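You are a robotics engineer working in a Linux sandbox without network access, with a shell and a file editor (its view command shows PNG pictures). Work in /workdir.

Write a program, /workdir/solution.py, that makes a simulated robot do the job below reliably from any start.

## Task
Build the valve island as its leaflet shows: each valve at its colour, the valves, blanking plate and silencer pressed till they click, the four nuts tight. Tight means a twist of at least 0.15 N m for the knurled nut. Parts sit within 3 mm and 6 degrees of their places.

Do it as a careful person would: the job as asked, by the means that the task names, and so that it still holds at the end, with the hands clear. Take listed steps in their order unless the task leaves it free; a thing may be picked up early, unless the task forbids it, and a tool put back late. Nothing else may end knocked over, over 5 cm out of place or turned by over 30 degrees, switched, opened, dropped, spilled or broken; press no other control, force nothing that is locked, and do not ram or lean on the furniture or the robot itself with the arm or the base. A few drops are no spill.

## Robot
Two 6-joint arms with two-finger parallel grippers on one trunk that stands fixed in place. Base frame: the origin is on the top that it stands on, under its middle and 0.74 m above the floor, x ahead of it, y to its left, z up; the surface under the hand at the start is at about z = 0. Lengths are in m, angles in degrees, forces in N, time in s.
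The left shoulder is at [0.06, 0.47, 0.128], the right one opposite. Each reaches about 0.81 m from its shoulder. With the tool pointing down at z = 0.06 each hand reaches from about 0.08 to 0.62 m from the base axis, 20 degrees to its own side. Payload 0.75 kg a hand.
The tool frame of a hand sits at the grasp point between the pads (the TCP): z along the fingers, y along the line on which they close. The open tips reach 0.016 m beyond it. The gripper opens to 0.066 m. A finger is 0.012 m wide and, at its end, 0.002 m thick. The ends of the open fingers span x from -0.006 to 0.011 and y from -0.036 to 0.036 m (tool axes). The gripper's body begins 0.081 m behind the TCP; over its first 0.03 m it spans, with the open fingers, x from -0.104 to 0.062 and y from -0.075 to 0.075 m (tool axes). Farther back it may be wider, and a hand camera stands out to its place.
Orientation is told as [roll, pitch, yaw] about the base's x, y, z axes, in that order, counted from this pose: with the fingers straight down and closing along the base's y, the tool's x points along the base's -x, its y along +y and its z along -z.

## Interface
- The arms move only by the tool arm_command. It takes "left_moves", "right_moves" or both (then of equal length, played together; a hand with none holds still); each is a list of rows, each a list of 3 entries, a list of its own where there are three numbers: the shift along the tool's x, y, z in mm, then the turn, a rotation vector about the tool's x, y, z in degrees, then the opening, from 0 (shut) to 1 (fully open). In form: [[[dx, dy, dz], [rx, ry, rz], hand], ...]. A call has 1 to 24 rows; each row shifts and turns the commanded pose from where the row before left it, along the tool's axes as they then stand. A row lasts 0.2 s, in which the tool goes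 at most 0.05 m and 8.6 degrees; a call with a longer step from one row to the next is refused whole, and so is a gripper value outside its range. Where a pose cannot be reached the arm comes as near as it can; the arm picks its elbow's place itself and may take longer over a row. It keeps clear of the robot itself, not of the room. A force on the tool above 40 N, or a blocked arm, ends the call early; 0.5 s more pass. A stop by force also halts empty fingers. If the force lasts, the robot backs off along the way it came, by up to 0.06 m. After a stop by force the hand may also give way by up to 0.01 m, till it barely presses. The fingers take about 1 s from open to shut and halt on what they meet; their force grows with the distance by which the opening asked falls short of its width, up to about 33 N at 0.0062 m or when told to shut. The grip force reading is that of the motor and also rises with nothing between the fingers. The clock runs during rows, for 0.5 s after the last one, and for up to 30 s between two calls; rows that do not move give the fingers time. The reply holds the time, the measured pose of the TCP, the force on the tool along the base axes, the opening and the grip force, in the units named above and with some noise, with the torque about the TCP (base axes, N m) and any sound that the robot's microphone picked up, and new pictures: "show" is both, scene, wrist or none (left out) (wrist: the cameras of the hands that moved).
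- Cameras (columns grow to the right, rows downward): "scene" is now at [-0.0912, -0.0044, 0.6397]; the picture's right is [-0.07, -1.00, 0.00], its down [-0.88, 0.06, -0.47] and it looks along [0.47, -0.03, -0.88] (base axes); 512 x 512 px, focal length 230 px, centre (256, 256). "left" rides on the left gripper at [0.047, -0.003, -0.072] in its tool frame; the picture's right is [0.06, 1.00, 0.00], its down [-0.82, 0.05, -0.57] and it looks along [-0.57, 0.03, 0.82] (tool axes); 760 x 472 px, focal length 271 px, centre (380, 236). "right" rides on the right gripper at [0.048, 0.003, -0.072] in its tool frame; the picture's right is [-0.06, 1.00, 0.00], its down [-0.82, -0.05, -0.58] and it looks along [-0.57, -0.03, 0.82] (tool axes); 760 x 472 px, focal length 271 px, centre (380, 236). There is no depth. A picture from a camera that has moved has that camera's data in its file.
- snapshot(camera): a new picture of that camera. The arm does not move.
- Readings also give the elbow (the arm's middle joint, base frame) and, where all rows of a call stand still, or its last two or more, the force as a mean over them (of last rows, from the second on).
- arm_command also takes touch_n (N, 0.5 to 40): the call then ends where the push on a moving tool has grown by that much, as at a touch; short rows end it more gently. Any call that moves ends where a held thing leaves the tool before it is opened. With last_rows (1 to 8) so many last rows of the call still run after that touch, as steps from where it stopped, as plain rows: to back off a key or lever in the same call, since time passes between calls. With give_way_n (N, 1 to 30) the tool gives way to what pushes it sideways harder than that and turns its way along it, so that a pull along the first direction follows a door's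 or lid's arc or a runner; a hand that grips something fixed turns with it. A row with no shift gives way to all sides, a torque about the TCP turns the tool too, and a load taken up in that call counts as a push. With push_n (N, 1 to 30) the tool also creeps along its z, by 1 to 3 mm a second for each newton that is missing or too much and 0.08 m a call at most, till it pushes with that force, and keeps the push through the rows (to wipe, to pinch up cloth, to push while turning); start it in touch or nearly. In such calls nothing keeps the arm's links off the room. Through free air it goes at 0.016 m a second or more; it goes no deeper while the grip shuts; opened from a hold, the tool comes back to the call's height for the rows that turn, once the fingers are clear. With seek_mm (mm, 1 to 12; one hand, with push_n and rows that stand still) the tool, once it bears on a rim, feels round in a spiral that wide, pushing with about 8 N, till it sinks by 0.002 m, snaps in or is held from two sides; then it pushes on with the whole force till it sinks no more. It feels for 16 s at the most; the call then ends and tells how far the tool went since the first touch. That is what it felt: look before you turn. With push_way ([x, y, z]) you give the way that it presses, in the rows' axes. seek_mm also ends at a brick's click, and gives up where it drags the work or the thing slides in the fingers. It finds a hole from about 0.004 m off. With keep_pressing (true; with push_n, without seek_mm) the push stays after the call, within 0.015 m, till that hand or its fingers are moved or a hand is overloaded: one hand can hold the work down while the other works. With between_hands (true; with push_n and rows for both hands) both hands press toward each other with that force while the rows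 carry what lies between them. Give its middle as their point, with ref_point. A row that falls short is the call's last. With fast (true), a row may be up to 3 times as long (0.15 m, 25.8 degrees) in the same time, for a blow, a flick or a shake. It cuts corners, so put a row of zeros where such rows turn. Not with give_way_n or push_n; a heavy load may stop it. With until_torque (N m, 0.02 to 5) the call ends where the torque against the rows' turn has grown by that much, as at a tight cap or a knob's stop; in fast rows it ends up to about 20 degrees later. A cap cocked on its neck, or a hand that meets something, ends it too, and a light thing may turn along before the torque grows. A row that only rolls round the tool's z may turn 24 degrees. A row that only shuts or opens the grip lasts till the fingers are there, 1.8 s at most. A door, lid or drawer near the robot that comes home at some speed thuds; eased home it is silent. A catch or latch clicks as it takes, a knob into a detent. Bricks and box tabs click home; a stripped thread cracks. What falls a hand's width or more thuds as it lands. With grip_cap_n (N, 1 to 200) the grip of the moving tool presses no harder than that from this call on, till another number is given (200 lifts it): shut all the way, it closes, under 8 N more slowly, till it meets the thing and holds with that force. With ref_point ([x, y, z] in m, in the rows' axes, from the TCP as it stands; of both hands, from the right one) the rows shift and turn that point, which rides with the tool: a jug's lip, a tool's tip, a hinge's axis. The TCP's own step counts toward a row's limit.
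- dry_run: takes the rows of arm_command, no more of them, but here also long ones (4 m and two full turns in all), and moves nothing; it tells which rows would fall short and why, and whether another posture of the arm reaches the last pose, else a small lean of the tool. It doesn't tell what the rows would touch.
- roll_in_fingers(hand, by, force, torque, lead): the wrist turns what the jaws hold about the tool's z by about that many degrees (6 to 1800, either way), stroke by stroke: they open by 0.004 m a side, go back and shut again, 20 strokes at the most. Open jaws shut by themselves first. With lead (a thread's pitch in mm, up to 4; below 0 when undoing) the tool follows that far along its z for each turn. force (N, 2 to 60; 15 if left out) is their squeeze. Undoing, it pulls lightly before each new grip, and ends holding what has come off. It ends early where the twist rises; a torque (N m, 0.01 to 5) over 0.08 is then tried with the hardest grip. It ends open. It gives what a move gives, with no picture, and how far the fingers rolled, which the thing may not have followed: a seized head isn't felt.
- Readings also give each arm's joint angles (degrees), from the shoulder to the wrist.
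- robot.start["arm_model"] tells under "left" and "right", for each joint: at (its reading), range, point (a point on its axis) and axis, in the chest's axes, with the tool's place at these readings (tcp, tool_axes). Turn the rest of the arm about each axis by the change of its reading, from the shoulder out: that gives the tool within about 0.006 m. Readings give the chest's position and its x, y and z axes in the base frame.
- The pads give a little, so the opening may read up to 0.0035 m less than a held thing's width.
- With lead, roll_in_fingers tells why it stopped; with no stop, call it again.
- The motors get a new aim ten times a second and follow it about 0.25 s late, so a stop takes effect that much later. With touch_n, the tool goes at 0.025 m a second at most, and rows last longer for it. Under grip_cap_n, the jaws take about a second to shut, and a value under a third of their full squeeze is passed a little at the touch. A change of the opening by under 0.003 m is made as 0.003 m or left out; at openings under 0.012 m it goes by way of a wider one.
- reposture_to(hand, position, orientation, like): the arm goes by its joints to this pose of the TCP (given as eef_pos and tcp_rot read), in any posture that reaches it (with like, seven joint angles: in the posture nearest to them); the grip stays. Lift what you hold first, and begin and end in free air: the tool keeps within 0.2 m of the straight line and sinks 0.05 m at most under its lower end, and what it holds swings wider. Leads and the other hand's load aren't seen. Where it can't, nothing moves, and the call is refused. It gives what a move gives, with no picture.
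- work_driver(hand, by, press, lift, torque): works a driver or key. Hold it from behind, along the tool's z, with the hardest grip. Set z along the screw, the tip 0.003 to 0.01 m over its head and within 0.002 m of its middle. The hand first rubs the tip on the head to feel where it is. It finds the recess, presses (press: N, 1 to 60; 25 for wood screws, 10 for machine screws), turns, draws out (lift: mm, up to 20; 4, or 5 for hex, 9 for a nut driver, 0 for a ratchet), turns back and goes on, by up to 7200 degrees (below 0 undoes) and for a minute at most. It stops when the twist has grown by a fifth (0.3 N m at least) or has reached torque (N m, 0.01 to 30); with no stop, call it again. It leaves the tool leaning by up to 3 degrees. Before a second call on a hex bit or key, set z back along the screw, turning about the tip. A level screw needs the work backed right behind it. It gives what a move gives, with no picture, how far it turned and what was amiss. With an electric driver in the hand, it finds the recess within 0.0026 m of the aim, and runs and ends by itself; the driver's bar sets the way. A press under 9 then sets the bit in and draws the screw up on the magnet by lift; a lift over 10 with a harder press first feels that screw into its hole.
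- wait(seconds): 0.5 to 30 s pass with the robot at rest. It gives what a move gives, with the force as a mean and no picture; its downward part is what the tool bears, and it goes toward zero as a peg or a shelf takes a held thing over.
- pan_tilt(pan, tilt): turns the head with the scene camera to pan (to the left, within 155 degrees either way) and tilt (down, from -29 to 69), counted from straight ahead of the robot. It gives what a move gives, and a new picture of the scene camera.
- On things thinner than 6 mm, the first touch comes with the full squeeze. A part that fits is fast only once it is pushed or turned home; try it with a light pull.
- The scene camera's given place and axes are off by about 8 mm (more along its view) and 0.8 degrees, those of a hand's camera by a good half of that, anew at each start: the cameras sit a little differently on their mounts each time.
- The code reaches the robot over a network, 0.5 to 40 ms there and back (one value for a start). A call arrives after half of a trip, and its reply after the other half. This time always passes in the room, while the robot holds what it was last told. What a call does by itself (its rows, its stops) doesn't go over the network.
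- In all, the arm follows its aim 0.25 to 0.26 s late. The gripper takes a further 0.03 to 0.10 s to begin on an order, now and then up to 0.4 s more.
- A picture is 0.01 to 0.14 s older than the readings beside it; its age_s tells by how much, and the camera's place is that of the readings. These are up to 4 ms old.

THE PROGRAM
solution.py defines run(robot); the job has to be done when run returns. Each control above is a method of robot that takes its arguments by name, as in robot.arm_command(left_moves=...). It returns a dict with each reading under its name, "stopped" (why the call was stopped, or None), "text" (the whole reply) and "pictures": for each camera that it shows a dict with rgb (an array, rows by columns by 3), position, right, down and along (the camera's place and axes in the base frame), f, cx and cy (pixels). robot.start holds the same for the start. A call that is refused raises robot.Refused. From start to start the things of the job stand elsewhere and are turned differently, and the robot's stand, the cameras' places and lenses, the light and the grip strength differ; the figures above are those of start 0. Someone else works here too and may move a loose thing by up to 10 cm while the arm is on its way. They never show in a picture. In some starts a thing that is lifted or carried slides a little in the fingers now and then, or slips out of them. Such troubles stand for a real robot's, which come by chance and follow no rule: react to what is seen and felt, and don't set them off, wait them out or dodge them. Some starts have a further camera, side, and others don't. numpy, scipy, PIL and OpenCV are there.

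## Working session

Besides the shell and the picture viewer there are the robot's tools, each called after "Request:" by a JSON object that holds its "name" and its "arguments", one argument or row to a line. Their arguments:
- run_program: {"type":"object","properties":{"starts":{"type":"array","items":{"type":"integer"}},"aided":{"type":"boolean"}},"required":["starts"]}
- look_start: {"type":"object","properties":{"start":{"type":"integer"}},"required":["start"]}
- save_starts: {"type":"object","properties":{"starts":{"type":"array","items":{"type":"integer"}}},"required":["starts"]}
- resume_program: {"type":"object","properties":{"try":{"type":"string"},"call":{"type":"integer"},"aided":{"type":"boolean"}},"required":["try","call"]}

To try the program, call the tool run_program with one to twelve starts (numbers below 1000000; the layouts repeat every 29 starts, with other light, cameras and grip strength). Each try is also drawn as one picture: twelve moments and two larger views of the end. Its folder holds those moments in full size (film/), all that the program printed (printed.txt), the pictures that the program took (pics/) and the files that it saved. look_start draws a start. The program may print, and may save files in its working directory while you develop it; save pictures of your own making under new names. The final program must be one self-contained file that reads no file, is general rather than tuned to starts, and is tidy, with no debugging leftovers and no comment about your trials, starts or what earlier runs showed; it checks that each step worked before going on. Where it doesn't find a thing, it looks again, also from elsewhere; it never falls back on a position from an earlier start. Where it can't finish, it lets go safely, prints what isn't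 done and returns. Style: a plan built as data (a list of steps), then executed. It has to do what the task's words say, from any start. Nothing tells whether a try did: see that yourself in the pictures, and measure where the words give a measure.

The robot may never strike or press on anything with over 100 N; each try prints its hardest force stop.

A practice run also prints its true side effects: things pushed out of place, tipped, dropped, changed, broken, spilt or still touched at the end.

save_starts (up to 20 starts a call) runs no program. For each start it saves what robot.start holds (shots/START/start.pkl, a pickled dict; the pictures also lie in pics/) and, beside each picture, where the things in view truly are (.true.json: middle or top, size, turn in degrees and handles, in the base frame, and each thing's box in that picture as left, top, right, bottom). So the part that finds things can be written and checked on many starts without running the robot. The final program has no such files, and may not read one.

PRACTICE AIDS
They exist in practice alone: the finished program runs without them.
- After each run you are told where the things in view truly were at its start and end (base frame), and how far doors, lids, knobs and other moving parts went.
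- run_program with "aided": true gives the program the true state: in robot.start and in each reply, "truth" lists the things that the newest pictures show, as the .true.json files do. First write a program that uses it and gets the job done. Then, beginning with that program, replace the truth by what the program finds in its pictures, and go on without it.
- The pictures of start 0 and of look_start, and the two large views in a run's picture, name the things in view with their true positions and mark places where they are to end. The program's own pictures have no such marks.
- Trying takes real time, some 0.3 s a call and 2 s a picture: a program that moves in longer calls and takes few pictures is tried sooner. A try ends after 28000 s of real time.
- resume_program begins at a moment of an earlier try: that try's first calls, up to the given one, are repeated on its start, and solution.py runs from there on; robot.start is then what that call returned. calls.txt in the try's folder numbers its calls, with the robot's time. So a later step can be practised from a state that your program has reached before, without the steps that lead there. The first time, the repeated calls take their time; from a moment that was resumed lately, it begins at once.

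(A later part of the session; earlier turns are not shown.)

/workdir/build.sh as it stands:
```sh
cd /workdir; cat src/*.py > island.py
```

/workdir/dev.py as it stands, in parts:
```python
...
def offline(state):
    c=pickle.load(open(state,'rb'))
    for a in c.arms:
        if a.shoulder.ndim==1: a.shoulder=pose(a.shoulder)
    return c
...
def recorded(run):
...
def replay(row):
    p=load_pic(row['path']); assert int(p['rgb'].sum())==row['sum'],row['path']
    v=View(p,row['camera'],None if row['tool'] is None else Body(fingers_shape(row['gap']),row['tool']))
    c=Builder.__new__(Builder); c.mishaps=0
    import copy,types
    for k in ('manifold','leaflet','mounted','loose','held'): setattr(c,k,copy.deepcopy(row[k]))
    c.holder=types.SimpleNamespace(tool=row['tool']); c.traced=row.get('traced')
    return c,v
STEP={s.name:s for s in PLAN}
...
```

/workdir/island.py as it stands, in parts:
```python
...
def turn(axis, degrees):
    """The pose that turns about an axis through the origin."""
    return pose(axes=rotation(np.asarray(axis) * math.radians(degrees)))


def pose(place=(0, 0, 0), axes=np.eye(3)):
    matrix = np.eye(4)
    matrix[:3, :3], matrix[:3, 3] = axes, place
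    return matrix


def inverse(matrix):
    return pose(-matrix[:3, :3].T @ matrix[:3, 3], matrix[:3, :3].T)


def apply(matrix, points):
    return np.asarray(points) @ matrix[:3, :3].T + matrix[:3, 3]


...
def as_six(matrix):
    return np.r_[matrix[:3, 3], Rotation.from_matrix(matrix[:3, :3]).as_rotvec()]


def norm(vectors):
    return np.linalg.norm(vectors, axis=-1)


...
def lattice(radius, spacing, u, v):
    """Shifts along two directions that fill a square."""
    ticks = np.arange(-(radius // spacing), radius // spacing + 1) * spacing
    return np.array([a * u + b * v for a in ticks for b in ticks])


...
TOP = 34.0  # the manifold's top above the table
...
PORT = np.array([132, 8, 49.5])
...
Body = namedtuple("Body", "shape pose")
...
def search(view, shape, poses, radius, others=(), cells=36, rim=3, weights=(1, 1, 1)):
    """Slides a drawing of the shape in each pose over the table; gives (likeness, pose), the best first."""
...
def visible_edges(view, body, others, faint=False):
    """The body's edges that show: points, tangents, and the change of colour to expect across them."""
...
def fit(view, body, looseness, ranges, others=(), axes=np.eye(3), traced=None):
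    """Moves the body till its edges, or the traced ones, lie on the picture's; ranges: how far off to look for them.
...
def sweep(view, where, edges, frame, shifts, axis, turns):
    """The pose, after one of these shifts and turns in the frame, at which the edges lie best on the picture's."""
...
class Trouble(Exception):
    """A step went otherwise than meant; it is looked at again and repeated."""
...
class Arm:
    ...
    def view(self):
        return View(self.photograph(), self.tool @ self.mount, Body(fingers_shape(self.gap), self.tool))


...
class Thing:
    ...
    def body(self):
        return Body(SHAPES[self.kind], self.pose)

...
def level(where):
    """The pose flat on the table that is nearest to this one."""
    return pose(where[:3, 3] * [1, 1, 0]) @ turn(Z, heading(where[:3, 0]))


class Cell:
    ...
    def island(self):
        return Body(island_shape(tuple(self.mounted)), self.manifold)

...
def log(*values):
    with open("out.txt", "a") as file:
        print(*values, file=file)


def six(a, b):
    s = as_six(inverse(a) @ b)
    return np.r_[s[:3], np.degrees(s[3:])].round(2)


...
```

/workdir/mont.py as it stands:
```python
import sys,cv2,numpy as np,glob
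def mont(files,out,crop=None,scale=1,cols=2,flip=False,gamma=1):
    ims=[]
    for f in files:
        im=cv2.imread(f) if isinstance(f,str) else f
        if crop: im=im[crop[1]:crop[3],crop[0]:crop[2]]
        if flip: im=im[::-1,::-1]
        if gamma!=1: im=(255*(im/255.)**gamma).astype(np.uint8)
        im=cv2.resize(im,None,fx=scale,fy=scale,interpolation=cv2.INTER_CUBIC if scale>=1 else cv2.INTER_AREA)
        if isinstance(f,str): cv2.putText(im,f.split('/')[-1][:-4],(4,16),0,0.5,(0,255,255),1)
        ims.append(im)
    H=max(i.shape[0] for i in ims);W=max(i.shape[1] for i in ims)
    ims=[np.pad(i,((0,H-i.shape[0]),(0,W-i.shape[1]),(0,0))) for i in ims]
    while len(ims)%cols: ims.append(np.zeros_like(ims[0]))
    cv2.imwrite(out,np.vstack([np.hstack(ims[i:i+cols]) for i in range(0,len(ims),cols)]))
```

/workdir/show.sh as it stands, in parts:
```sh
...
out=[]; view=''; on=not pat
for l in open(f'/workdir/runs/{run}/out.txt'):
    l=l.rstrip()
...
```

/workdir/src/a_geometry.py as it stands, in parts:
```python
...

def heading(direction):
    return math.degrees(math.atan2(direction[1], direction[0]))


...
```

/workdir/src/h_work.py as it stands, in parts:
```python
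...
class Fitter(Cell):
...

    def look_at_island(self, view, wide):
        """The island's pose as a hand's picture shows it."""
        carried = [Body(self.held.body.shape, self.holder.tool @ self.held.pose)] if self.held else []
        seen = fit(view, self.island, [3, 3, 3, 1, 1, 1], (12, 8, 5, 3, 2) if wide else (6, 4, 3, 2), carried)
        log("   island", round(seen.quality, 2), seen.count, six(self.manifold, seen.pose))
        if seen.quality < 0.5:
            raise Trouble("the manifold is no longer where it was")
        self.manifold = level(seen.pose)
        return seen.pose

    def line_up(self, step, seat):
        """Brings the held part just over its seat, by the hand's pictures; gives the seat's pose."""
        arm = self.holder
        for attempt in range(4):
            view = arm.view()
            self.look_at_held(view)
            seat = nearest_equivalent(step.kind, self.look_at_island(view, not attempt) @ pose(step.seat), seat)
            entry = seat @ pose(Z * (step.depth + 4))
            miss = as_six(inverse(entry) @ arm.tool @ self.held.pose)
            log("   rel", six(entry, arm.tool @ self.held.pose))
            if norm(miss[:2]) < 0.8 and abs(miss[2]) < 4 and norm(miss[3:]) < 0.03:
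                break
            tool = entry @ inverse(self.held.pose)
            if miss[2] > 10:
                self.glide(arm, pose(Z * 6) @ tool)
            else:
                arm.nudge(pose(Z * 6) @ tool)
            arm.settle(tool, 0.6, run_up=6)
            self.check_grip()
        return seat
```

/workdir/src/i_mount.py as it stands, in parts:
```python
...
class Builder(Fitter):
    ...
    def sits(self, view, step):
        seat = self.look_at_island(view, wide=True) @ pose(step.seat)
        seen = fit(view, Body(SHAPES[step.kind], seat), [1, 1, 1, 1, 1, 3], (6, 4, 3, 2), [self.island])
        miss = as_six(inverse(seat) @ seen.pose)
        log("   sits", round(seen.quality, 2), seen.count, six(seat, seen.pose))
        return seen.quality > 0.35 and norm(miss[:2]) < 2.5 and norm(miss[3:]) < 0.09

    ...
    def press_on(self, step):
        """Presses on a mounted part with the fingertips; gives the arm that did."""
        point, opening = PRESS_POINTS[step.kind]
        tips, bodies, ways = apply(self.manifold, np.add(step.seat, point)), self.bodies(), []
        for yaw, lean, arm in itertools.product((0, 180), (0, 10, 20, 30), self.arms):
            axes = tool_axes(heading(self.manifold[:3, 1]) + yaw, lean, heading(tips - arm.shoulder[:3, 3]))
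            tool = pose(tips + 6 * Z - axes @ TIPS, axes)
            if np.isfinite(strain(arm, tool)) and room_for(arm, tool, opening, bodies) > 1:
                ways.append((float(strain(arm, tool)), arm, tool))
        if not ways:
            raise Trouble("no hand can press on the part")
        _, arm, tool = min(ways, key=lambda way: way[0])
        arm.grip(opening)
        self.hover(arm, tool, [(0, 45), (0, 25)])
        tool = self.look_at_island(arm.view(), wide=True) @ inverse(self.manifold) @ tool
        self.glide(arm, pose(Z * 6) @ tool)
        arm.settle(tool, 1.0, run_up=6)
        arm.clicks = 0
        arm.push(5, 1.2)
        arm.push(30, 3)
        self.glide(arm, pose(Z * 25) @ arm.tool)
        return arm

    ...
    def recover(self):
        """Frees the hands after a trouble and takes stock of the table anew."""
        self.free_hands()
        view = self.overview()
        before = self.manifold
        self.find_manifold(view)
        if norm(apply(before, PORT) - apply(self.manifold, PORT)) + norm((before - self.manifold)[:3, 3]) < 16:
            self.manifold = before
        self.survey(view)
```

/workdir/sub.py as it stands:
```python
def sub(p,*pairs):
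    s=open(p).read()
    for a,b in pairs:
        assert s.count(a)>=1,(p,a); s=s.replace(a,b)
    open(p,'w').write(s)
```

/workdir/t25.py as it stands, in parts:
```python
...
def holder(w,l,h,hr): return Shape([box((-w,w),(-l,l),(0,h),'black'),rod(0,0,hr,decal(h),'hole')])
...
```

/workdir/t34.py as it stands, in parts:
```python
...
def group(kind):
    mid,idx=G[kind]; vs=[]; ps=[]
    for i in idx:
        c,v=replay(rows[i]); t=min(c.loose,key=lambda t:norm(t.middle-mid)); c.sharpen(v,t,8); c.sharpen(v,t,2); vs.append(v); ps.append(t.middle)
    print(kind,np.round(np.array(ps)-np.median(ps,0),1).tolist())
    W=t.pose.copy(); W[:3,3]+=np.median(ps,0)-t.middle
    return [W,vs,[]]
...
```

View /workdir/v/a.png

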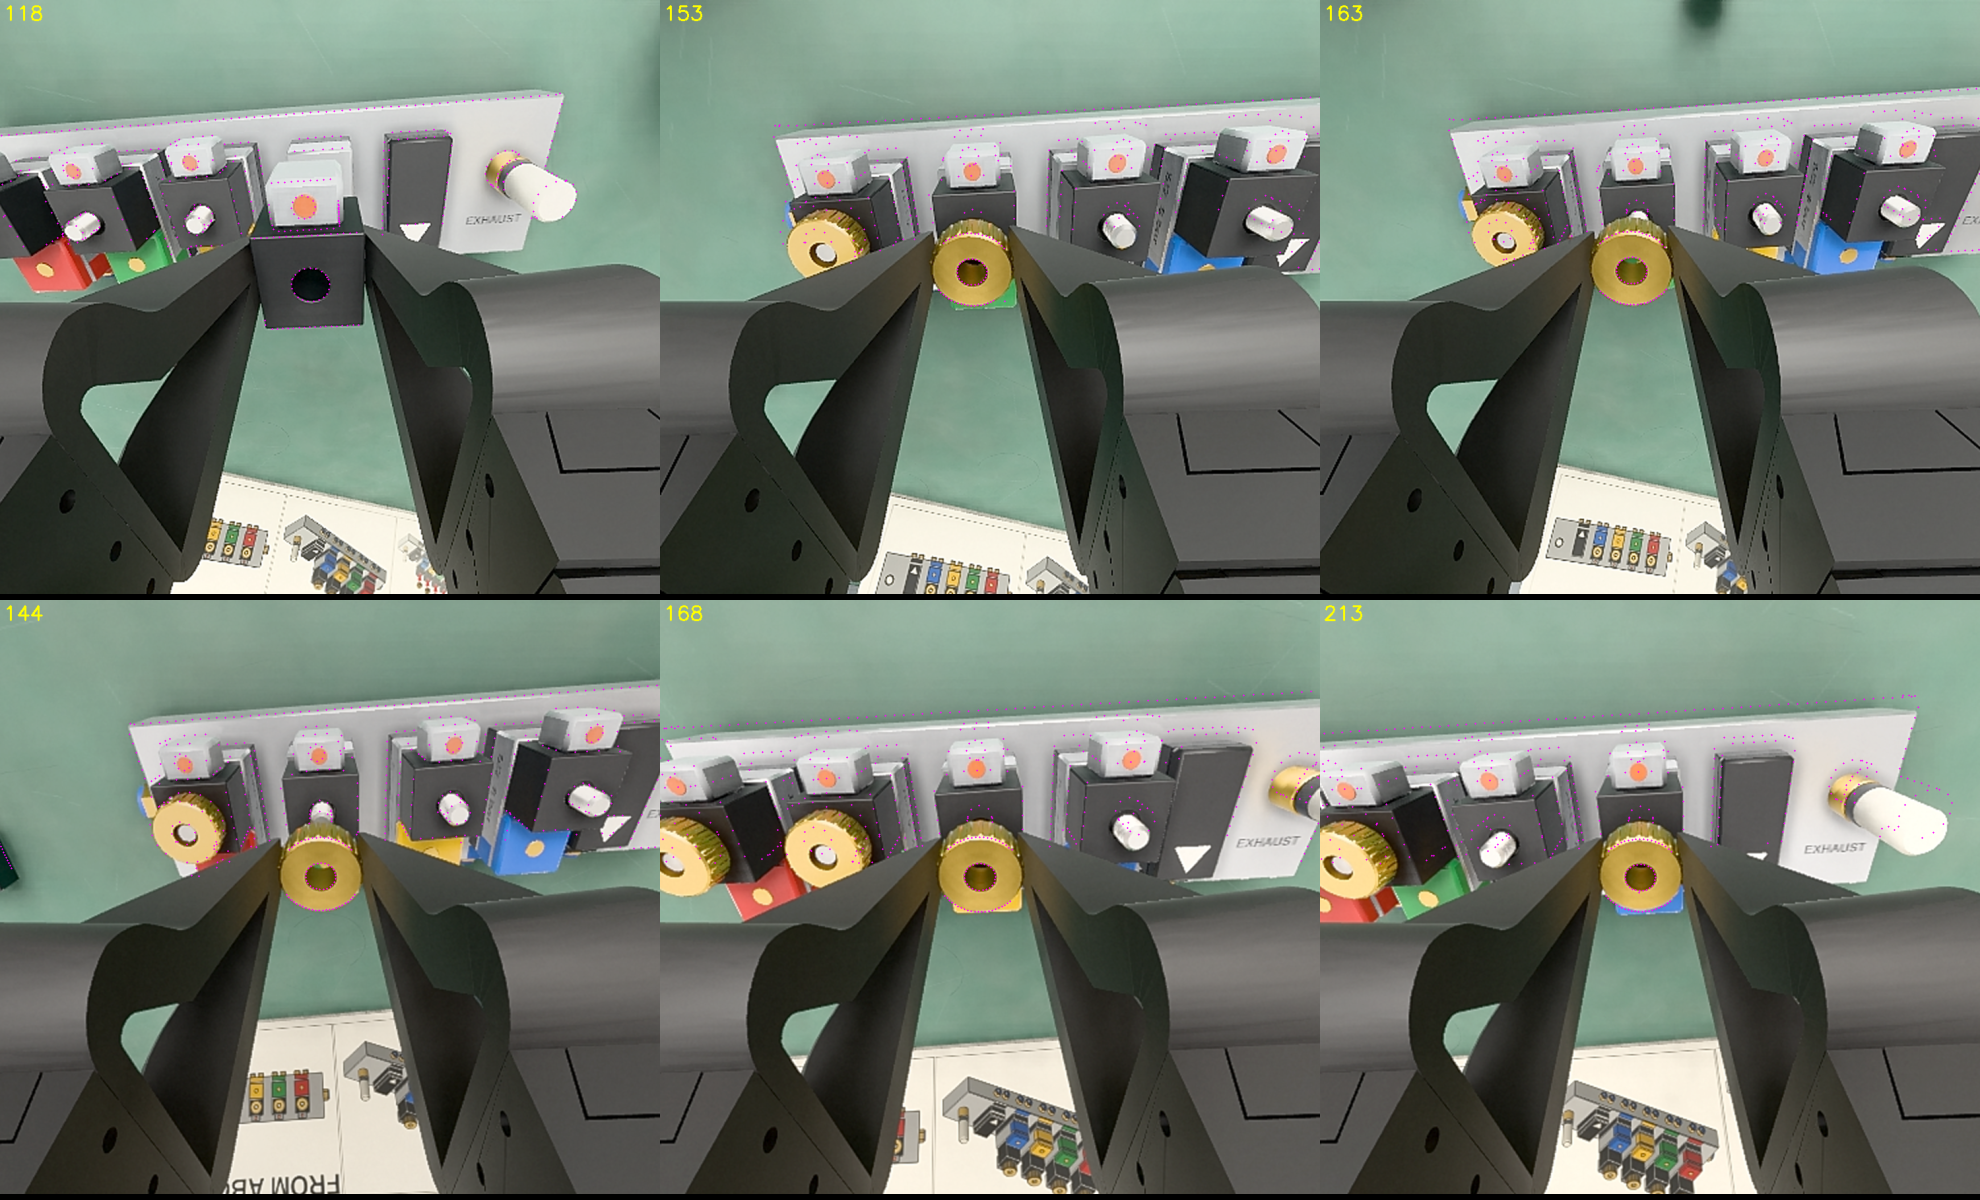

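```bash
cd /workdir && cat > isl.py <<'E'
from dev import *
def island_views(runs):
    out=[]
    for run in runs:
        rows=recorded('runs/'+run); M=offline(f'runs/{run}/ready.pkl').manifold; i=None; step=None; seen=set()
        for l in open(f'runs/{run}/out.txt'):
            if l.startswith('#view'): i=int(l.split()[1])
            elif l.startswith('STEP'): step=l[5:].strip()
            elif l.startswith('   island'):
                key=(step,rows[i]['held'] is None)
                n=sum(k[:2]==key for k in seen)
                if n<2: seen.add((*key,i)); out.append((run,i,step,M,rows[i]))
    return out
def test(tag,f,V,pert=3):
    rng=np.random.default_rng(0); res=[]; t0=time.time()
    for run,i,step,M,row in V:
        c,v=replay(row); c.manifold=pose([*rng.uniform(-pert,pert,2),0])@M@turn(Z,rng.uniform(-.5,.5))
        carried=[Body(c.held.body.shape,row['tool']@c.held.pose)] if c.held else []
        s=f(c,v,carried); st=STEP[step]; p=np.add(st.seat,[0,0,st.depth])
        res.append((*(apply(inverse(M)@s.pose,p)-p),s.quality,np.degrees(norm(as_six(inverse(M)@s.pose)[3:]))))
    a=np.array(res); e=norm(a[:,:2])
    print(tag,len(a),'xy',np.percentile(e,[50,90,98,100]),'z',np.percentile(abs(a[:,2]),[50,90,100]),'q',np.percentile(a[:,3],[0,2,10,50]),'rot',np.percentile(a[:,4],[50,100]),round((time.time()-t0)/len(a),2))
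    print('   ',[(V[k][0][9:],V[k][1],V[k][2],a[k].round(1).tolist()) for k in np.argsort(-e)[:3]],flush=True)
    return a
RUNS=['039_start1','039_start4','039_start6','039_start7']
E
cat > t49.py <<'E'
from isl import *
V=island_views(RUNS)[int(sys.argv[1])::2]
def old(c,v,car): return fit(v,c.island,[3,3,3,1,1,1],(12,8,5,3,2),car)
def new(loose,ranges,faint=False):
    def f(c,v,car):
        e=visible_edges(v,c.island,car,faint)
        if faint: e=e._replace(change=e.change*0)
        w=sweep(v,c.manifold,e,pose(c.manifold[:3,3]),lattice(6,.7,X,Y),Z,(-1,-.5,0,.5,1))
        return fit(v,Body(c.island.shape,w),loose,ranges,car)
    return f
test('old',old,V)
test('sweep',new([1,1,1,.2,.2,.5],(4,3,2)),V)
test('sweep tight',new([1,1,.3,.05,.05,.5],(3,2,2)),V)
test('sweep faint',new([1,1,.3,.05,.05,.5],(3,2,2),True),V)
E
(python t49.py 0 > o1.txt & python t49.py 1 > o2.txt; wait); cat o1.txt o2.txt
```

```text
old 80 xy [0.59 0.99 1.31 2.35] z [0.22 0.67 1.39] q [0.48 0.49 0.56 0.7 ] rot [0.39 3.47] 0.5
    [('4', 37, 'red valve', [-0.1, 2.3, -0.6, 0.6, 0.8]), ('6', 153, 'blue coil', [-1.1, -1.1, 0.1, 0.6, 1.5]), ('1', 124, 'blue coil', [-0.3, -1.1, -0.0, 0.5, 3.1])]
sweep 80 xy [0.54 0.91 1.05 1.17] z [0.22 0.5  1.04] q [0.48 0.49 0.6  0.69] rot [0.17 0.57] 0.44
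    [('7', 62, 'yellow valve', [0.1, 1.2, 0.2, 0.6, 0.1]), ('1', 90, 'blanking plate', [1.1, -0.2, -0.3, 0.7, 0.1]), ('1', 30, 'red valve', [0.0, 1.0, 0.0, 0.7, 0.3])]
sweep tight 80 xy [0.52 0.85 1.1  1.3 ] z [0.15 0.32 0.84] q [0.44 0.49 0.58 0.68] rot [0.1  0.51] 0.43
    [('7', 31, 'red valve', [-0.8, 1.0, -0.1, 0.7, 0.1]), ('7', 62, 'yellow valve', [0.0, 1.2, 0.1, 0.6, 0.1]), ('1', 90, 'blanking plate', [1.1, -0.1, -0.2, 0.7, 0.1])]
sweep faint 80 xy [0.51 0.85 1.03 1.3 ] z [0.15 0.33 0.84] q [0.44 0.49 0.59 0.69] rot [0.09 1.03] 0.47
    [('7', 31, 'red valve', [-0.8, 1.0, -0.1, 0.7, 0.1]), ('1', 90, 'blanking plate', [1.1, -0.1, -0.2, 0.7, 0.1]), ('1', 30, 'red valve', [0.0, 1.0, -0.0, 0.7, 0.3])]
old 79 xy [0.68 1.15 1.91 3.56] z [0.31 0.95 1.82] q [0.47 0.47 0.5  0.69] rot [0.46 3.53] 0.49
    [('6', 118, 'silencer', [-2.8, -2.2, 1.8, 0.5, 0.6]), ('4', 38, 'red valve', [0.4, 2.6, 1.0, 0.6, 2.6]), ('6', 154, 'blue coil', [-1.3, -0.1, 0.5, 0.6, 0.7])]
sweep 79 xy [0.59 0.92 1.27 1.32] z [0.22 0.49 1.41] q [0.5  0.54 0.6  0.69] rot [0.19 1.02] 0.42
    [('1', 31, 'red valve', [0.5, 1.2, -0.3, 0.6, 0.4]), ('4', 79, 'silencer', [0.1, 1.3, 0.0, 0.6, 1.0]), ('1', 89, 'blanking plate', [1.2, -0.2, -0.5, 0.8, 0.2])]
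sweep tight 79 xy [0.57 0.91 1.24 1.62] z [0.13 0.26 0.73] q [0.47 0.5  0.57 0.68] rot [0.11 1.39] 0.42
    [('4', 79, 'silencer', [0.0, 1.6, 0.3, 0.6, 1.4]), ('1', 31, 'red valve', [0.4, 1.2, -0.2, 0.6, 0.4]), ('4', 90, 'blanking plate', [1.2, -0.3, -0.2, 0.6, 0.0])]
sweep faint 79 xy [0.59 0.9  1.12 1.28] z [0.15 0.35 0.67] q [0.47 0.52 0.57 0.68] rot [0.1  0.77] 0.46
    [('1', 31, 'red valve', [0.4, 1.2, -0.2, 0.6, 0.4]), ('4', 79, 'silencer', [0.1, -1.2, 0.4, 0.6, 0.1]), ('4', 158, 'green nut', [0.7, 0.8, 0.1, 0.7, 0.1])]
```

```bash
cd /workdir && python - <<'E'
from sub import sub
s=open('src/h_work.py').read()
a=s.index('    def look_at_island('); b=s.index('    def line_up(')
s=s[:a]+'''    def look_at_island(self, view):
        """The island's pose as a hand's picture shows it."""
        carried = [Body(self.held.body.shape, self.holder.tool @ self.held.pose)] if self.held else []
        edges = visible_edges(view, self.island, carried)
        where = sweep(view, self.manifold, edges, pose(self.manifold[:3, 3]), lattice(7, 0.7, X, Y), Z, (-1, -0.5, 0, 0.5, 1))
        seen = fit(view, Body(self.island.shape, where), [1, 1, 0.5, 0.1, 0.1, 0.5], (3, 2, 2), carried)
        log("   island", round(seen.quality, 2), seen.count, six(self.manifold, seen.pose))
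        if seen.quality < 0.4:
            raise Trouble("the manifold is no longer where it was")
        if apart(seen.pose, self.manifold, [(-150, 0, TOP), (150, 0, TOP)]) > 2.2:
            self.manifold = level(seen.pose)
        return seen.pose

'''+s[b:]
s=s.replace('look_at_island(view, not attempt)','look_at_island(view)')
open('src/h_work.py','w').write(s)
sub('src/i_mount.py',('look_at_island(view, wide=True)','look_at_island(view)'),('look_at_island(arm.view(), wide=True)','look_at_island(arm.view())'),
('norm(apply(before, PORT) - apply(self.manifold, PORT)) + norm((before - self.manifold)[:3, 3]) < 16','apart(before, self.manifold, self.island.shape.corners) < 7'))
sub('src/a_geometry.py',('def heading(','''def apart(a, b, points):
    """How far the points of a thing lie apart at most between two of its poses."""
    return norm(apply(a, points) - apply(b, points)).max()


def heading('''))
E
sh build.sh; sh show.sh 039_start5 "STEP red valve" 100 | grep -v "^ identify\|near"| cut -c1-200
```

```text
#21 STEP red valve
#22 identify [196 371 0] red valve [193 373 15] [1 8.8] 0.89
move red valve [193 373 15] left 26.7 60 lean 15 [209 325 15]
#23 identify [286 364 0] silencer [242 324 9] [0 0.2] 0.21
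#25 gripped 0.84 233 [1.2 -0.3 0.5 0.3 -0.6 -0.1]
#26 held 0.86 314 [0.1 -0.1 0 -0.1 0 0.2]
move red valve [244 327 15] left 21.7 9 lean 60 None
#29 gripped 0.83 34 [-0.4 2.8 3.8 2.3 0.1 -0.2]
#30 slid? 0.75 0.74 [-0.2 -0.1 -1 0 0.2 0.1] held 0.75 85 [-0.2 -0.1 -0.7 0 0.2 0.1] island 1.0 65 [0 -0.2 0.2 0.5 0.1 0] rel [3.2 2.5 16.1 -0.2 -0.2 0.1]
#31 slid? 0.76 0.78 [0 -0.2 -0.6 -0.1 0 -0.1] held 0.76 87 [0 -0.1 -0.3 0 0 0] island 0.97 66 [-0.1 0.1 -0.1 0.3 0 0] rel [0.4 0.1 0.4 0.3 0.1 0]
 lowered [-0.2 2.7 4.1 1.4 -0.4 -0.2]
 lowered [-0.2 3.2 3.9 1.6 -0.1 -0.5]
 ! 192.8 | heard: snap ([383.2, 42.4, 81.3], [-12.4, 15.0, 25.3], 7.8)
 pressed [-3.8 3.1 -8 2.6 0.7 -0.3]
#32 island 0.81 187 [-0.2 -1.6 0 -0.1 0.1 0.6]
 sits 0.87 55 [-0.4 0.4 -0.1 0.4 -0.3 1.1]
MARK red_valve 198.4
STEP green valve
#33 identify [160 235 0] green valve [160 235 15] [1 8.4] 0.57
move green valve [160 235 15] left 25.3 60 lean 60 None
#36 gripped 0.65 71 [-0.3 2.5 0.8 1 0.3 -0.4]
#37 slid? 0.65 0.66 [-0.1 0 -0.3 0 0 0.1] held 0.65 119 [-0.1 0 -0.3 0 0 0.1] island 0.78 233 [0.4 -0.1 -0.1 -0.4 0 -0.1] rel [3 1 17.5 0.8 -0.5 0]
#38 slid? 0.35 0.59 [1.4 -0.6 -0.1 -0.3 -3.8 -0.3] held 0.59 108 [1.4 -0.6 -0.1 -0.3 -3.8 -0.3] island 0.7 187 [-0.3 0.3 -0.5 0.2 0 0.1] rel [1.4 0.1 0.8 -0.3 -3.5 -0.1]
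#39 slid? 0.49 0.57 [1.6 -0.3 0.9 -0.1 -3 -0.1] held 0.49 89 [0.3 -0.2 0.2 -0.1 -0.9 -0.2] island 0.76 177 [0.2 -0.5 -0.4 -0.4 0.2 -0.1] rel [0 -0.5 0.1 0.8 -0.7 0.2]
 lowered [0.1 -0.2 14.1 0.9 -0.7 0.3]
#40 slid? 0.54 0.57 [0.8 0 0.2 0 -1.5 0.2] held 0.54 98 [0.3 0 0.2 0.1 -0.6 0] island 0.74 191 [0 0.5 0 0.1 -0.1 0] rel [0.9 -0.7 9.8 0.4 -1.2 0.3]
#41 slid? 0.54 0.54 [0.8 -0.1 0.3 -0.1 -1.3 0.1] held 0.54 99 [0.1 0 0.1 0 -0.3 0.1] island 0.72 169 [-0.1 -0.2 -0.5 -0.3 0.1 -0.1] rel [-0.2 -0.1 0.6 0.6 -0.4 0.7]
 lowered [0.1 -0.3 14.6 0.6 -0.4 0.7]
 felt [-0.4 1.9 5.7 2.5 0.1 1.6]
#42 slid? 0.5 0.53 [0.6 -0.1 0.1 -0.1 -1.1 0.2] held 0.5 91 [0.1 -0.1 0.2 0 -0.2 -0.2] island 0.73 173 [0.2 0.3 0.1 0 0 0.2] rel [-0.5 1.2 0.3 1.7 -0.1 1.3]
#43 slid? 0.47 0.47 [0 -0.2 5.2 -0.4 -0.5 -0.3] held 0.47 85 [0.2 -0.1 0.1 0 -0.3 -0.1] island 0.71 183 [0.1 -0.1 -0.2 0.2 0 0] rel [0.2 -0.1 0.3 -0.2 -0.5 -0.2]
 lowered [0.1 2.7 5.8 0.8 -0.8 -0.2]
 lowered [0.2 2.7 5.9 0.8 -0.8 -0.2]
 felt [-0.5 2 5.6 1.2 -0.6 0.5]
#44 slid? 0.48 0.52 [1.7 0 0.2 0 -2.4 0] held 0.48 87 [0.3 -0.1 0.1 -0.1 -0.2 0.1] island 0.75 178 [-0.5 -1.2 -0.3 -0.9 0.2 0.1] rel [0.5 1.7 2.3 2.2 -1.2 0.5]
#45 slid? 0.53 0.55 [-0.1 -0.2 3.2 -0.4 -0.1 -0.1] held 0.53 96 [0 0 0.1 0 0.1 -0.1] island 0.77 197 [0.2 0.7 -0.2 0.3 0 0.1] rel [0 0.2 0.6 -1 0.5 0]
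 lowered [0.4 -0.2 14.7 -1.1 0.4 0.1]
 felt [0.1 1.6 5.8 1.5 -0.1 1.1]
TROUBLE green valve the part doesn't go onto its seat
#47 identify [418 -76 0] green valve [418 -76 36] [1 8.1] 0.75
move green valve [418 -76 36] right 4.2 30 lean 15 None
#48 identify [482 -64 0] blue valve [484 -68 36] [0 0] 0.01
#50 gripped 0.74 153 [0.5 -0.5 0.2 -0.1 -0.3 0.3]
#51 held 0.8 232 [0 -0.2 -0.1 -0.2 0 0.1] island 0.71 158 [0.1 0.8 0 0.9 0 -0.2] rel [-0.1 0.7 13.3 -0.8 -0.5 0.2]
#52 slid? 0.78 0.77 [0 0 0.1 -0.1 0 0] held 0.78 226 [0 0 0.1 -0.1 0 0] island 0.7 145 [-0.2 -0.1 -0.3 0.2 0 0.1] rel [0.8 -0.2 0.5 0.8 -0.1 -0.1]
#53 slid? 0.75 0.75 [0 0 0 -0.1 0 0] held 0.75 218 [0 0 0 -0.1 0 0] island 0.72 149 [0.2 -0.1 0.1 0 0 0] rel [0.1 0.2 -0.6 0.3 -0.1 -0.1]
 lowered [0 -1.6 1.7 0 0.7 0.8]
 ! 419.8 | heard: snap ([339.3, 22.8, 67.0], [-6.2, -16.6, 30.3], 29.6)
 pressed [-0.6 -1.4 -0.3 -0.8 1.9 0.4]
#54 island 0.73 240 [0.2 -0.2 0 0.7 -0.1 0.1]
 sits 0.72 125 [0.2 -0.4 -0.2 -1 0.1 0.1]
MARK green_valve 425.2
STEP yellow valve
#55 identify [323 412 0] yellow valve [325 415 15] [1 8.7] 0.67
move yellow valve [325 415 15] left 25.1 60 lean 60 None
#57 identify [323 412 0] yellow valve [325 416 15] [1 8.5] 0.71
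move yellow valve [325 416 15] left 25.1 60 lean 60 None
#60 gripped 0.7 68 [0.5 3.4 2.9 3 -0.2 0]
#61 slid? 0.7 0.58 [-4.8 -0.2 1 -0.2 7.2 -0.2] held 0.7 131 [0 -0.2 -0.3 -0.1 0 0.1] island 0.75 231 [-0.2 -0.3 -0.1 0.3 -0.1 0] rel [3.2 0.9 18.8 -0.4 -0.3 0.1]
#62 slid? 0.64 0.69 [0 -0.1 -0.1 0.1 -0.6 0.2] held 0.64 119 [-0.1 -0.1 0 0.1 -0.3 0.1] island 0.76 204 [0.1 -0.1 0 0.1 0.2 0] rel [-0.4 -0.2 1.1 0.9 -0.6 0.3]
 lowered [-0.3 -0.1 15.9 0.7 -0.5 0.2]
#63 slid? 0.66 0.67 [0.2 0.1 0 0.1 -0.4 0.1] held 0.66 122 [0.2 0 0 0 -0.4 0.1] island 0.74 201 [-0.5 -0.5 -0.1 -0.3 0.2 0] rel [0.5 -0.8 11.1 0.9 -1.1 0.2]
#64 slid? 0.61 0.62 [0.3 -0.1 0.2 0 -0.7 0.1] held 0.61 114 [0 -0.1 0.3 0.1 -0.2 0] island 0.77 206 [0.2 0.5 0 -0.1 0.2 -0.1] rel [-0.2 -0.1 1.1 0.4 0.1 0.1]
 lowered [0.2 0.3 18.7 0.7 -0.1 0]
 felt [2.3 -2.4 12.9 2.5 0.2 2.4]
#65 slid? 0.55 0.52 [-6.1 -0.4 1.7 -0.4 8.6 -0.4] held 0.55 102 [-0.3 -0.3 0.5 -0.2 -0.2 -0.1] island 0.77 209 [-0.2 -0.6 0.1 -0.2 0.3 0] rel [2.5 -2 11.8 2.8 -0.3 2.3]
#66 slid? 0.58 0.56 [0.9 0 5.5 -0.3 -2.9 0] held 0.58 108 [-0.4 -0.1 0.2 -0.1 0.5 0.1] island 0.81 215 [0.3 0.2 -0.3 -0.3 0.3 0.1] rel [-0.9 -0.2 0.4 0.2 0.4 0]
#67 slid? 0.56 0.55 [-6 0 1.2 -0.1 9.2 -0.4] held 0.56 104 [-0.1 -0.1 -0.1 -0.1 0.2 -0.1] island 0.81 211 [-0.3 -0.1 -0.1 -0.3 0.3 0] rel [0.8 -0.1 0.3 0 0.1 -0.3]
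 lowered [1.5 2.2 17.1 1.4 -0.3 0.2]
 felt [2.5 -1.1 14.1 3 -0.1 1.1]
#68 slid? 0.55 0.59 [3.8 0.3 0.7 0.2 -5.4 -0.2] held 0.55 102 [0.1 0.2 0.4 0 0.1 0] island 0.78 208 [0.1 0 -0.1 -0.5 0.4 0] rel [3 -1.4 11.9 3 -0.2 1]
#69 slid? 0.54 0.47 [-4.6 0 1.1 0.1 6.8 -0.2] held 0.54 101 [-0.2 -0.1 0.1 -0.1 0.1 0] island 0.82 211 [0 0 0.1 -0.3 0.3 0] rel [0 0.4 0.1 -0.1 0.1 0.1]
 lowered [0.7 2.3 15.7 1.3 -0.4 0.3]
 felt [2.3 0.4 13.2 2.8 -0.1 0.9]
TROUBLE yellow valve the part doesn't go onto its seat
#71 identify [394 -102 0] yellow valve [394 -102 36] [1 8.2] 0.72
move yellow valve [394 -102 36] right 3.9 30 lean 15 None
#72 identify [395 -101 0] yellow valve [395 -101 36] [1 7.8] 0.51
#74 gripped 0.52 63 [-0.2 0.1 -0.7 0.2 0 0.3]
#75 slid? 0.78 0.78 [-0.1 0 -0.5 0.1 0.2 0.2] held 0.78 113 [-0.1 0.1 -0.5 0.1 0.2 0.2] island 0.74 170 [0.1 0.5 -0.4 0.6 0.1 -0.2] rel [2.4 -1.1 15.2 -0.3 -0.3 0.8]
#76 slid? 0.76 0.78 [0 0 0 0.1 0 0] held 0.76 110 [0 0 0 0.1 0 0] island 0.69 143 [-0.3 0.2 -0.2 0.5 0 -0.1] rel [0.2 0 0.1 0.1 0 0.4]
 lowered [-0.5 -1.6 -0.9 -0.1 1 0.3]
 ! 671.8 | heard: snap ([301.8, -7.1, 63.1], [-4.2, -6.8, 31.9], 29.6)
 pressed [-1 -1.1 -2.8 -0.3 2.1 0.7]
#77 island 0.7 261 [0.3 -0.2 -0.2 -0.4 0 0.1]
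 sits 0.97 34 [0 0.3 0 -0.5 0 0.3]
MARK yellow_valve 677.8
STEP blue valve
```

```bash
cd /workdir && sh show.sh 039_start6 "STEP red valve" 190 | grep -v "^ identify\|near\|identify.*\[1 \|sits\|^#[0-9]* island\|MARK"| sed 's/slid? [^h]*//' | cut -c1-170
```

```text
#21 STEP red valve
move red valve [291 349 36] left 0.0 30 lean 0 None
#23 identify [338 362 0] yellow valve [313 349 36] [0 0.1] 0.07
#25 gripped 0.64 125 [-0.6 0 -0.5 0.1 -0.1 -0.4]
#26 held 0.93 253 [0 -0.1 -0.1 0 0 0] island 0.89 205 [-0.5 0.1 0.4 -1.1 0.2 0] rel [0.2 -1 19.4 1 0 0.2]
#27 held 0.91 249 [0 0 0 0 0 0] island 0.83 103 [0.6 0.3 0.4 -0.3 -0.1 0] rel [-0.7 0.2 -0.1 -1 0.4 0]
 lowered [0 -0.5 6.2 -1 0.3 -0.1]
 lowered [-0.7 -1.4 6.3 -1 0.4 0]
#28 held 0.9 245 [0 0 0 0 0 0] island 0.87 116 [-0.1 0.1 0.1 -0.6 -0.1 0] rel [-1.4 -2.5 2.8 -1 0.5 0]
#29 held 0.91 248 [0 0 0 0 0 0] island 0.83 106 [-0.1 -0.2 0 -0.3 -0.1 -0.1] rel [-0.1 0.6 0.4 -0.3 0.1 -0.2]
 lowered [0.9 2.4 8.2 0.6 -0.4 -0.4]
 lowered [1.9 4.2 8.1 1.3 -0.8 -0.5]
 felt [4.9 5.8 7.8 2.3 -2.1 -2.8]
#30 held 0.83 226 [-0.1 -1.2 0.8 -3.1 0.5 0] island 0.89 126 [0.1 -0.1 0.5 -0.6 0 0] rel [3.5 3 3.1 -0.8 -1.4 -2.8]
#31 held 0.88 240 [-0.1 0 0 0 0.1 0] island 0.88 160 [-0.1 0.4 -0.1 -0.1 0.3 0] rel [-0.5 0.4 -0.3 -0.3 0.1 0.1]
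 lowered [-0.3 -0.5 -0.5 -0.3 0.2 -0.1]
 ! 202.1 | heard: snap ([388.3, 132.9, 63.4], [-10.5, 11.4, 30.9], 29.4)
 pressed [-0.1 0.7 -3.5 0.8 -0.5 -0.1]
STEP green valve
move green valve [197 84 15] left 26.1 60 lean 60 None
#36 gripped 0.6 55 [0.3 7 -0.6 6.8 0 -0.2]
TROUBLE green valve the part can't be taken there as it lies in the fingers
move green valve [194 73 36] left 3.9 30 lean 15 None
#41 gripped 0.6 85 [0.6 -0.2 -1.3 0.6 0 -0.4]
#42 held 0.63 92 [0.4 0.4 0.7 0.2 -0.4 -0.2] island 0.79 151 [0.4 -0.4 0.5 -0.6 -0.2 0] rel [2.1 -2.4 16.4 0.7 -0.2 -0.2]
#43 held 0.75 110 [0 0.6 0.6 0.5 0 0.2] island 0.81 127 [0 0.6 -0.1 0.2 -0.2 0] rel [0.1 0.9 2.2 -0.3 0 0.3]
#44 held 0.76 111 [0 0.1 0.1 0.1 0 0.1] island 0.8 125 [0.1 -0.1 0.2 0.2 -0.2 0] rel [0.4 0.6 0.2 0.2 -0.1 0]
 lowered [-0.2 0 6.8 0.6 -0.7 0.3]
 lowered [0.4 0.4 6.8 1 -0.9 0.2]
#45 held 0.78 114 [0 -0.2 0.1 -0.4 0 0.1] island 0.83 134 [0.2 -0.3 0.2 0.2 -0.2 -0.1] rel [-0.7 -0.7 1.6 0.2 -0.4 0.7]
#46 held 0.79 115 [0 0 0 0 0 0] island 0.82 129 [-0.3 0.5 -0.2 0.2 -0.2 0.1] rel [0.1 -0.2 0.9 0 0.1 -0.2]
 lowered [1 0.8 7.4 0.7 -0.8 -0.1]
 lowered [1.2 1.2 7.5 0.9 -1.1 0]
 ! 342.4 | the left tool went since the first touch: [-0.0003, 0.0003, -0.0065] | stopped in row 5 (left hand): it sank and bears again, or is held from two sides ([379.3
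 felt [0.8 1 1 1.4 -1.3 0]
 pressed [1.4 3.1 -1.4 2.9 -2.1 0]
STEP yellow valve
#51 identify [498 -620 0] yellow valve [498 -620 15] [0 7.8] 0.33
move yellow valve [244 439 15] left 24.6 9 lean 15 [298 198 15]
#53 identify [252 478 0] yellow valve [254 456 36] [0 0.2] 0.19
#55 gripped 0.83 64 [-0.2 -0.1 -0.1 0.1 0.4 0.1]
#56 held 0.9 84 [0.1 0 0 -0.1 -0.2 0]
move yellow valve [270 175 15] right 19.9 9 lean 60 None
#59 gripped 0.55 17 [-0.2 2.3 -1.6 1.9 0.2 -0.2]
#60 held 0.82 86 [0.1 0.1 -0.1 0.1 0 0.1] island 0.77 210 [-0.2 0.8 0 0.3 0.1 0.1] rel [1.2 0.3 12.6 -0.4 -0.6 -0.1]
#61 held 0.83 87 [0 0 -0.1 0 0.1 0.1] island 0.71 178 [0 -0.1 -0.2 0.3 -0.1 0] rel [0.8 0.6 -0.8 0.2 0 0.3]
#62 held 0.85 89 [0 0 -0.1 0 0 0.1] island 0.75 186 [0.1 0.5 -0.3 0.4 -0.1 -0.1] rel [-0.2 -0.5 0.1 0 0.1 0.3]
 lowered [-2.1 2.3 2.1 0.7 1 -0.4]
 pressed [-22 3.6 -0.3 2.8 6 -0.5]
STEP blue valve
#67 identify [388 -618 0] blue valve [388 -618 15] [0 7.7] 0.31
move blue valve [138 296 15] left 24.0 60 lean 0 [127 256 15]
#72 gripped 0.76 229 [0.1 0.1 -0.1 0.1 0.1 0.3]
#73 held 0.86 324 [0 0.1 0 0.1 -0.1 -0.1]
move blue valve [144 225 15] right 19.9 9 lean 60 None
#76 gripped 0.78 31 [-0.1 3.6 3.7 4 0.1 0]
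#77 held 0.92 123 [-0.3 -0.2 -0.2 -0.2 0.3 0.1] island 0.8 185 [-0.1 0.6 0.8 -0.1 0.5 0] rel [1.2 -2.1 15.5 0.2 -0.5 0.4]
#78 held 0.91 122 [0 -0.1 -0.1 -0.1 0 0] island 0.73 166 [-0.1 0.1 0.6 0 0.4 0] rel [0.7 0.2 -0.2 -0.1 -0.2 0.2]
 lowered [-3.1 3.8 10.1 0.4 1.5 -0.6]
 lowered [-6.2 5.8 9.3 0.7 2.4 -0.9]
#79 held 0.6 80 [-12.9 -0.5 -6 -0.1 11.5 -0.6] island 0.68 135 [0.1 0.4 0.6 0.2 -0.3 0.1] rel [-16.8 4.6 -4.7 0.1 13.9 -1.2]
#80 held 0.27 36 [0.2 0 -0.2 -0.1 -0.4 0.2]
TROUBLE blue valve the blue valve can't be made out in the fingers
move blue valve [247 74 36] left 3.9 30 lean 15 None
#83 identify [302 60 0] yellow valve [293 85 30] [0 0.1] 0.34
#85 gripped 0.78 112 [0.2 0.2 0 0.9 0 0.2]
#86 held 0.9 159 [0 -0.1 -0.1 -0.1 0 0] island 0.78 185 [0.3 -0.3 0.8 -0.1 0.5 0] rel [-0.3 -0.4 15.8 0 -0.4 0.2]
#87 held 0.88 155 [0 0 0 0.1 0 0] island 0.79 152 [-0.2 -0.2 0.7 -0.3 0.5 0] rel [-0.1 0.3 0.4 0.1 0 -0.1]
 lowered [0.5 0.4 0.3 0.7 -0.6 0]
 pressed [0.8 1.9 -0.8 2.1 -1.7 0.3]
 ! 758.8 | heard: snap ([384.1, -7.5, 82.7], [-3.5, -3.7, 34.2], 17.8)
STEP silencer
move silencer [227 -333 9] right 12.5 18 lean 45 None
refused it found no way there; nothing moved
refused it found no way there; nothing moved
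refused it found no way there; nothing moved
refused it found no way there; nothing moved
TROUBLE silencer the fingers don't hold the silencer as they should
move silencer [227 -332 9] right 12.5 18 lean 45 None
#95 identify [242 -432 0] silencer [205 -448 9] [0 0] 0.0
refused it found no way there; nothing moved
refused it found no way there; nothing moved
refused it found no way there; nothing moved
refused it found no way there; nothing moved
TROUBLE silencer the fingers don't hold the silencer as they should
move silencer [229 -355 9] right 13.2 18 lean 30 None
#101 gripped 0.27 25 [-0.3 0.5 -0.4 -0.1 0.1 0]
TROUBLE silencer the silencer can't be made out in the fingers
#103 identify [224 -331 0] silencer [227 -333 9] [0 6.9] 0.47
move silencer [226 -333 9] right 13.2 18 lean 30 None
#104 identify [296 -476 0] silencer [252 -504 9] [0 0] 0.0
refused it found no way there; nothing moved
refused it found no way there; nothing moved
refused it found no way there; nothing moved
refused it found no way there; nothing moved
TROUBLE silencer the fingers don't hold the silencer as they should
move silencer [248 -353 9] right 13.2 18 lean 30 None
#110 gripped 0.22 21 [1 0.9 -0.6 -0.2 -2.1 0]
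TROUBLE silencer the silencer can't be made out in the fingers
move silencer [243 -331 9] right 12.5 18 lean 45 None
#113 identify [242 -428 0] silencer [205 -447 9] [0 0] 0.03
#115 gripped 0.64 70 [-0.8 0.2 0 -0.2 0.1 0]
#116 held 0.86 98 [0 -0.5 -0.6 -0.1 -0.1 0] island 0.76 45 [0.1 0.1 0.2 0.1 0 -0.2] rel [1 0.7 13.3 0.1 0.1 0]
#117 held 0.82 94 [0 -0.1 -0.1 0.1 -0.1 0] island 0.81 50 [0 0.3 -0.1 0 0.1 -0.1] rel [0.1 0.2 -0.2 0.1 0 -0.1]
 lowered [0.6 -0.3 2 -0.3 0 0.1]
 ! 1068.0 | heard: snap ([366.4, -101.9, 79.8], [-10.1, -4.7, 33.0], 15.3)
 pressed [0.7 -0.8 0.7 -0.5 -0.9 -0.1]
STEP blanking plate
move blanking plate [206 -198 11] right 12.0 60 lean 0 None
#122 gripped 0.81 141 [-0.5 -0.2 -0.9 0 -2 0.2]
#123 held 0.93 157 [0 0 -0.1 0 -0.1 0] island 0.63 201 [-1.6 -0.1 -0.2 0.2 0.1 0.2] rel [0.3 1.3 19 -0.3 0 -0.4]
#124 held 0.88 148 [0 0 -0.1 0 -0.1 -0.1] island 0.58 160 [-0.3 0.2 0 0.6 0.5 -0.2] rel [-0.5 0.1 0.8 -0.4 -0.4 -0.1]
 lowered [-0.5 0.1 0.3 -0.3 -0.4 -0.1]
 ! 1113.6 | heard: snap ([366.9, -56.6, 54.5], [-7.4, -9.8, 33.3], 59.5)
 pressed [-1.2 -0.3 -1.3 0.1 0.5 0.1]
STEP red coil
move coil [209 -33 14] left 0.0 28 lean 0 None
#129 gripped 0.6 87 [-0.6 0 -0.2 0.6 0 0]
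#130 held 0.88 161 [0 -0.1 -0.2 0.1 0 0] island 0.69 320 [0.4 0.4 0.4 0.6 0.2 0] rel [-4.7 0.4 15.5 -1.2 0 0.1]
```

```bash
cd /workdir && for r in 039_start1 039_start3 039_start4 039_start5 039_start6 039_start7; do echo == $r; grep "STEP\|push " runs/$r/out.txt | sed 's/np.float64//g; s/time_s: //; s/; the commanded.*stop)//; s/stopped in row . (.* hand): the force on the tool passed its limit at/LIM/' | python3 -c "
import sys,re
out=[]
for l in sys.stdin:
    if l.startswith('STEP'):
        if 'coil' in l: break
        out.append(l[5:].strip()+':'); continue
    m=re.search(r'\(\[([^]]*)\], \[([^]]*)\], ([\d.]+)',l); f=[float(x) for x in m.group(2).split(',')]
    if f[2]>20 or 'snap' in l or 'LIM' in l: out[-1]+=' [%s%s %.0f,%.0f,%.0f g%s]'%('SNAP' if 'snap' in l else '',' LIM' if 'LIM' in l else '',*f,m.group(3))
print('\n'.join(o[:260] for o in out))"; done
```

```text
== 039_start1
red valve: [SNAP -10,-9,34 g29.3]
green valve: [SNAP LIM 1,-2,1 g29.3]
yellow valve: [SNAP LIM -1,-2,-5 g29.3]
blue valve: [SNAP -2,-8,31 g29.3]
silencer: [SNAP LIM -0,-2,-1 g15.6]
blanking plate: [SNAP LIM 1,1,-2 g59.7]
== 039_start3
red valve: [SNAP -8,-11,32 g29.4]
green valve: [SNAP -8,21,29 g29.4]
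yellow valve: [ 2,-9,34 g8.1]
blue valve:
silencer: [SNAP LIM -1,-1,-3 g15.6]
blanking plate: [SNAP LIM -0,1,1 g29.1]
== 039_start4
red valve: [SNAP -7,-7,33 g29.4]
green valve: [SNAP -4,-5,31 g29.4]
yellow valve: [SNAP -3,-6,32 g29.4]
blue valve: [SNAP -9,-12,32 g29.4]
silencer: [ -4,7,34 g0.0] [ -4,11,31 g0.0] [ -2,3,34 g0.0]
blanking plate: [SNAP -6,-10,32 g59.3]
== 039_start5
red valve: [SNAP -12,15,25 g7.8]
green valve: [SNAP -6,-17,30 g29.6]
yellow valve: [SNAP -4,-7,32 g29.6]
blue valve: [SNAP -8,17,28 g29.6]
silencer: [SNAP LIM -0,1,-2 g15.6]
blanking plate: [ -6,-14,32 g59.7] [SNAP -5,-14,34 g16.8]
== 039_start6
red valve: [SNAP -10,11,31 g29.4]
green valve: [ -12,14,32 g29.5] [ -5,6,32 g18.1] [ -6,7,33 g18.4] [ -4,7,34 g18.1]
yellow valve: [ -3,-1,27 g7.6] [ -2,5,35 g17.8] [ -5,8,31 g17.8] [ -4,5,33 g17.5]
blue valve: [ -8,10,30 g29.4] [SNAP -4,-4,34 g17.8]
silencer: [SNAP -10,-5,33 g15.3]
blanking plate: [SNAP -7,-10,33 g59.5]
== 039_start7
red valve: [SNAP -5,12,32 g29.6]
green valve: [SNAP -6,10,32 g29.4]
yellow valve: [SNAP -4,-8,32 g29.4]
blue valve: [SNAP -4,-8,32 g29.4]
silencer: [SNAP 3,-3,32 g15.4]
blanking plate: [SNAP -9,-11,35 g59.4]
```

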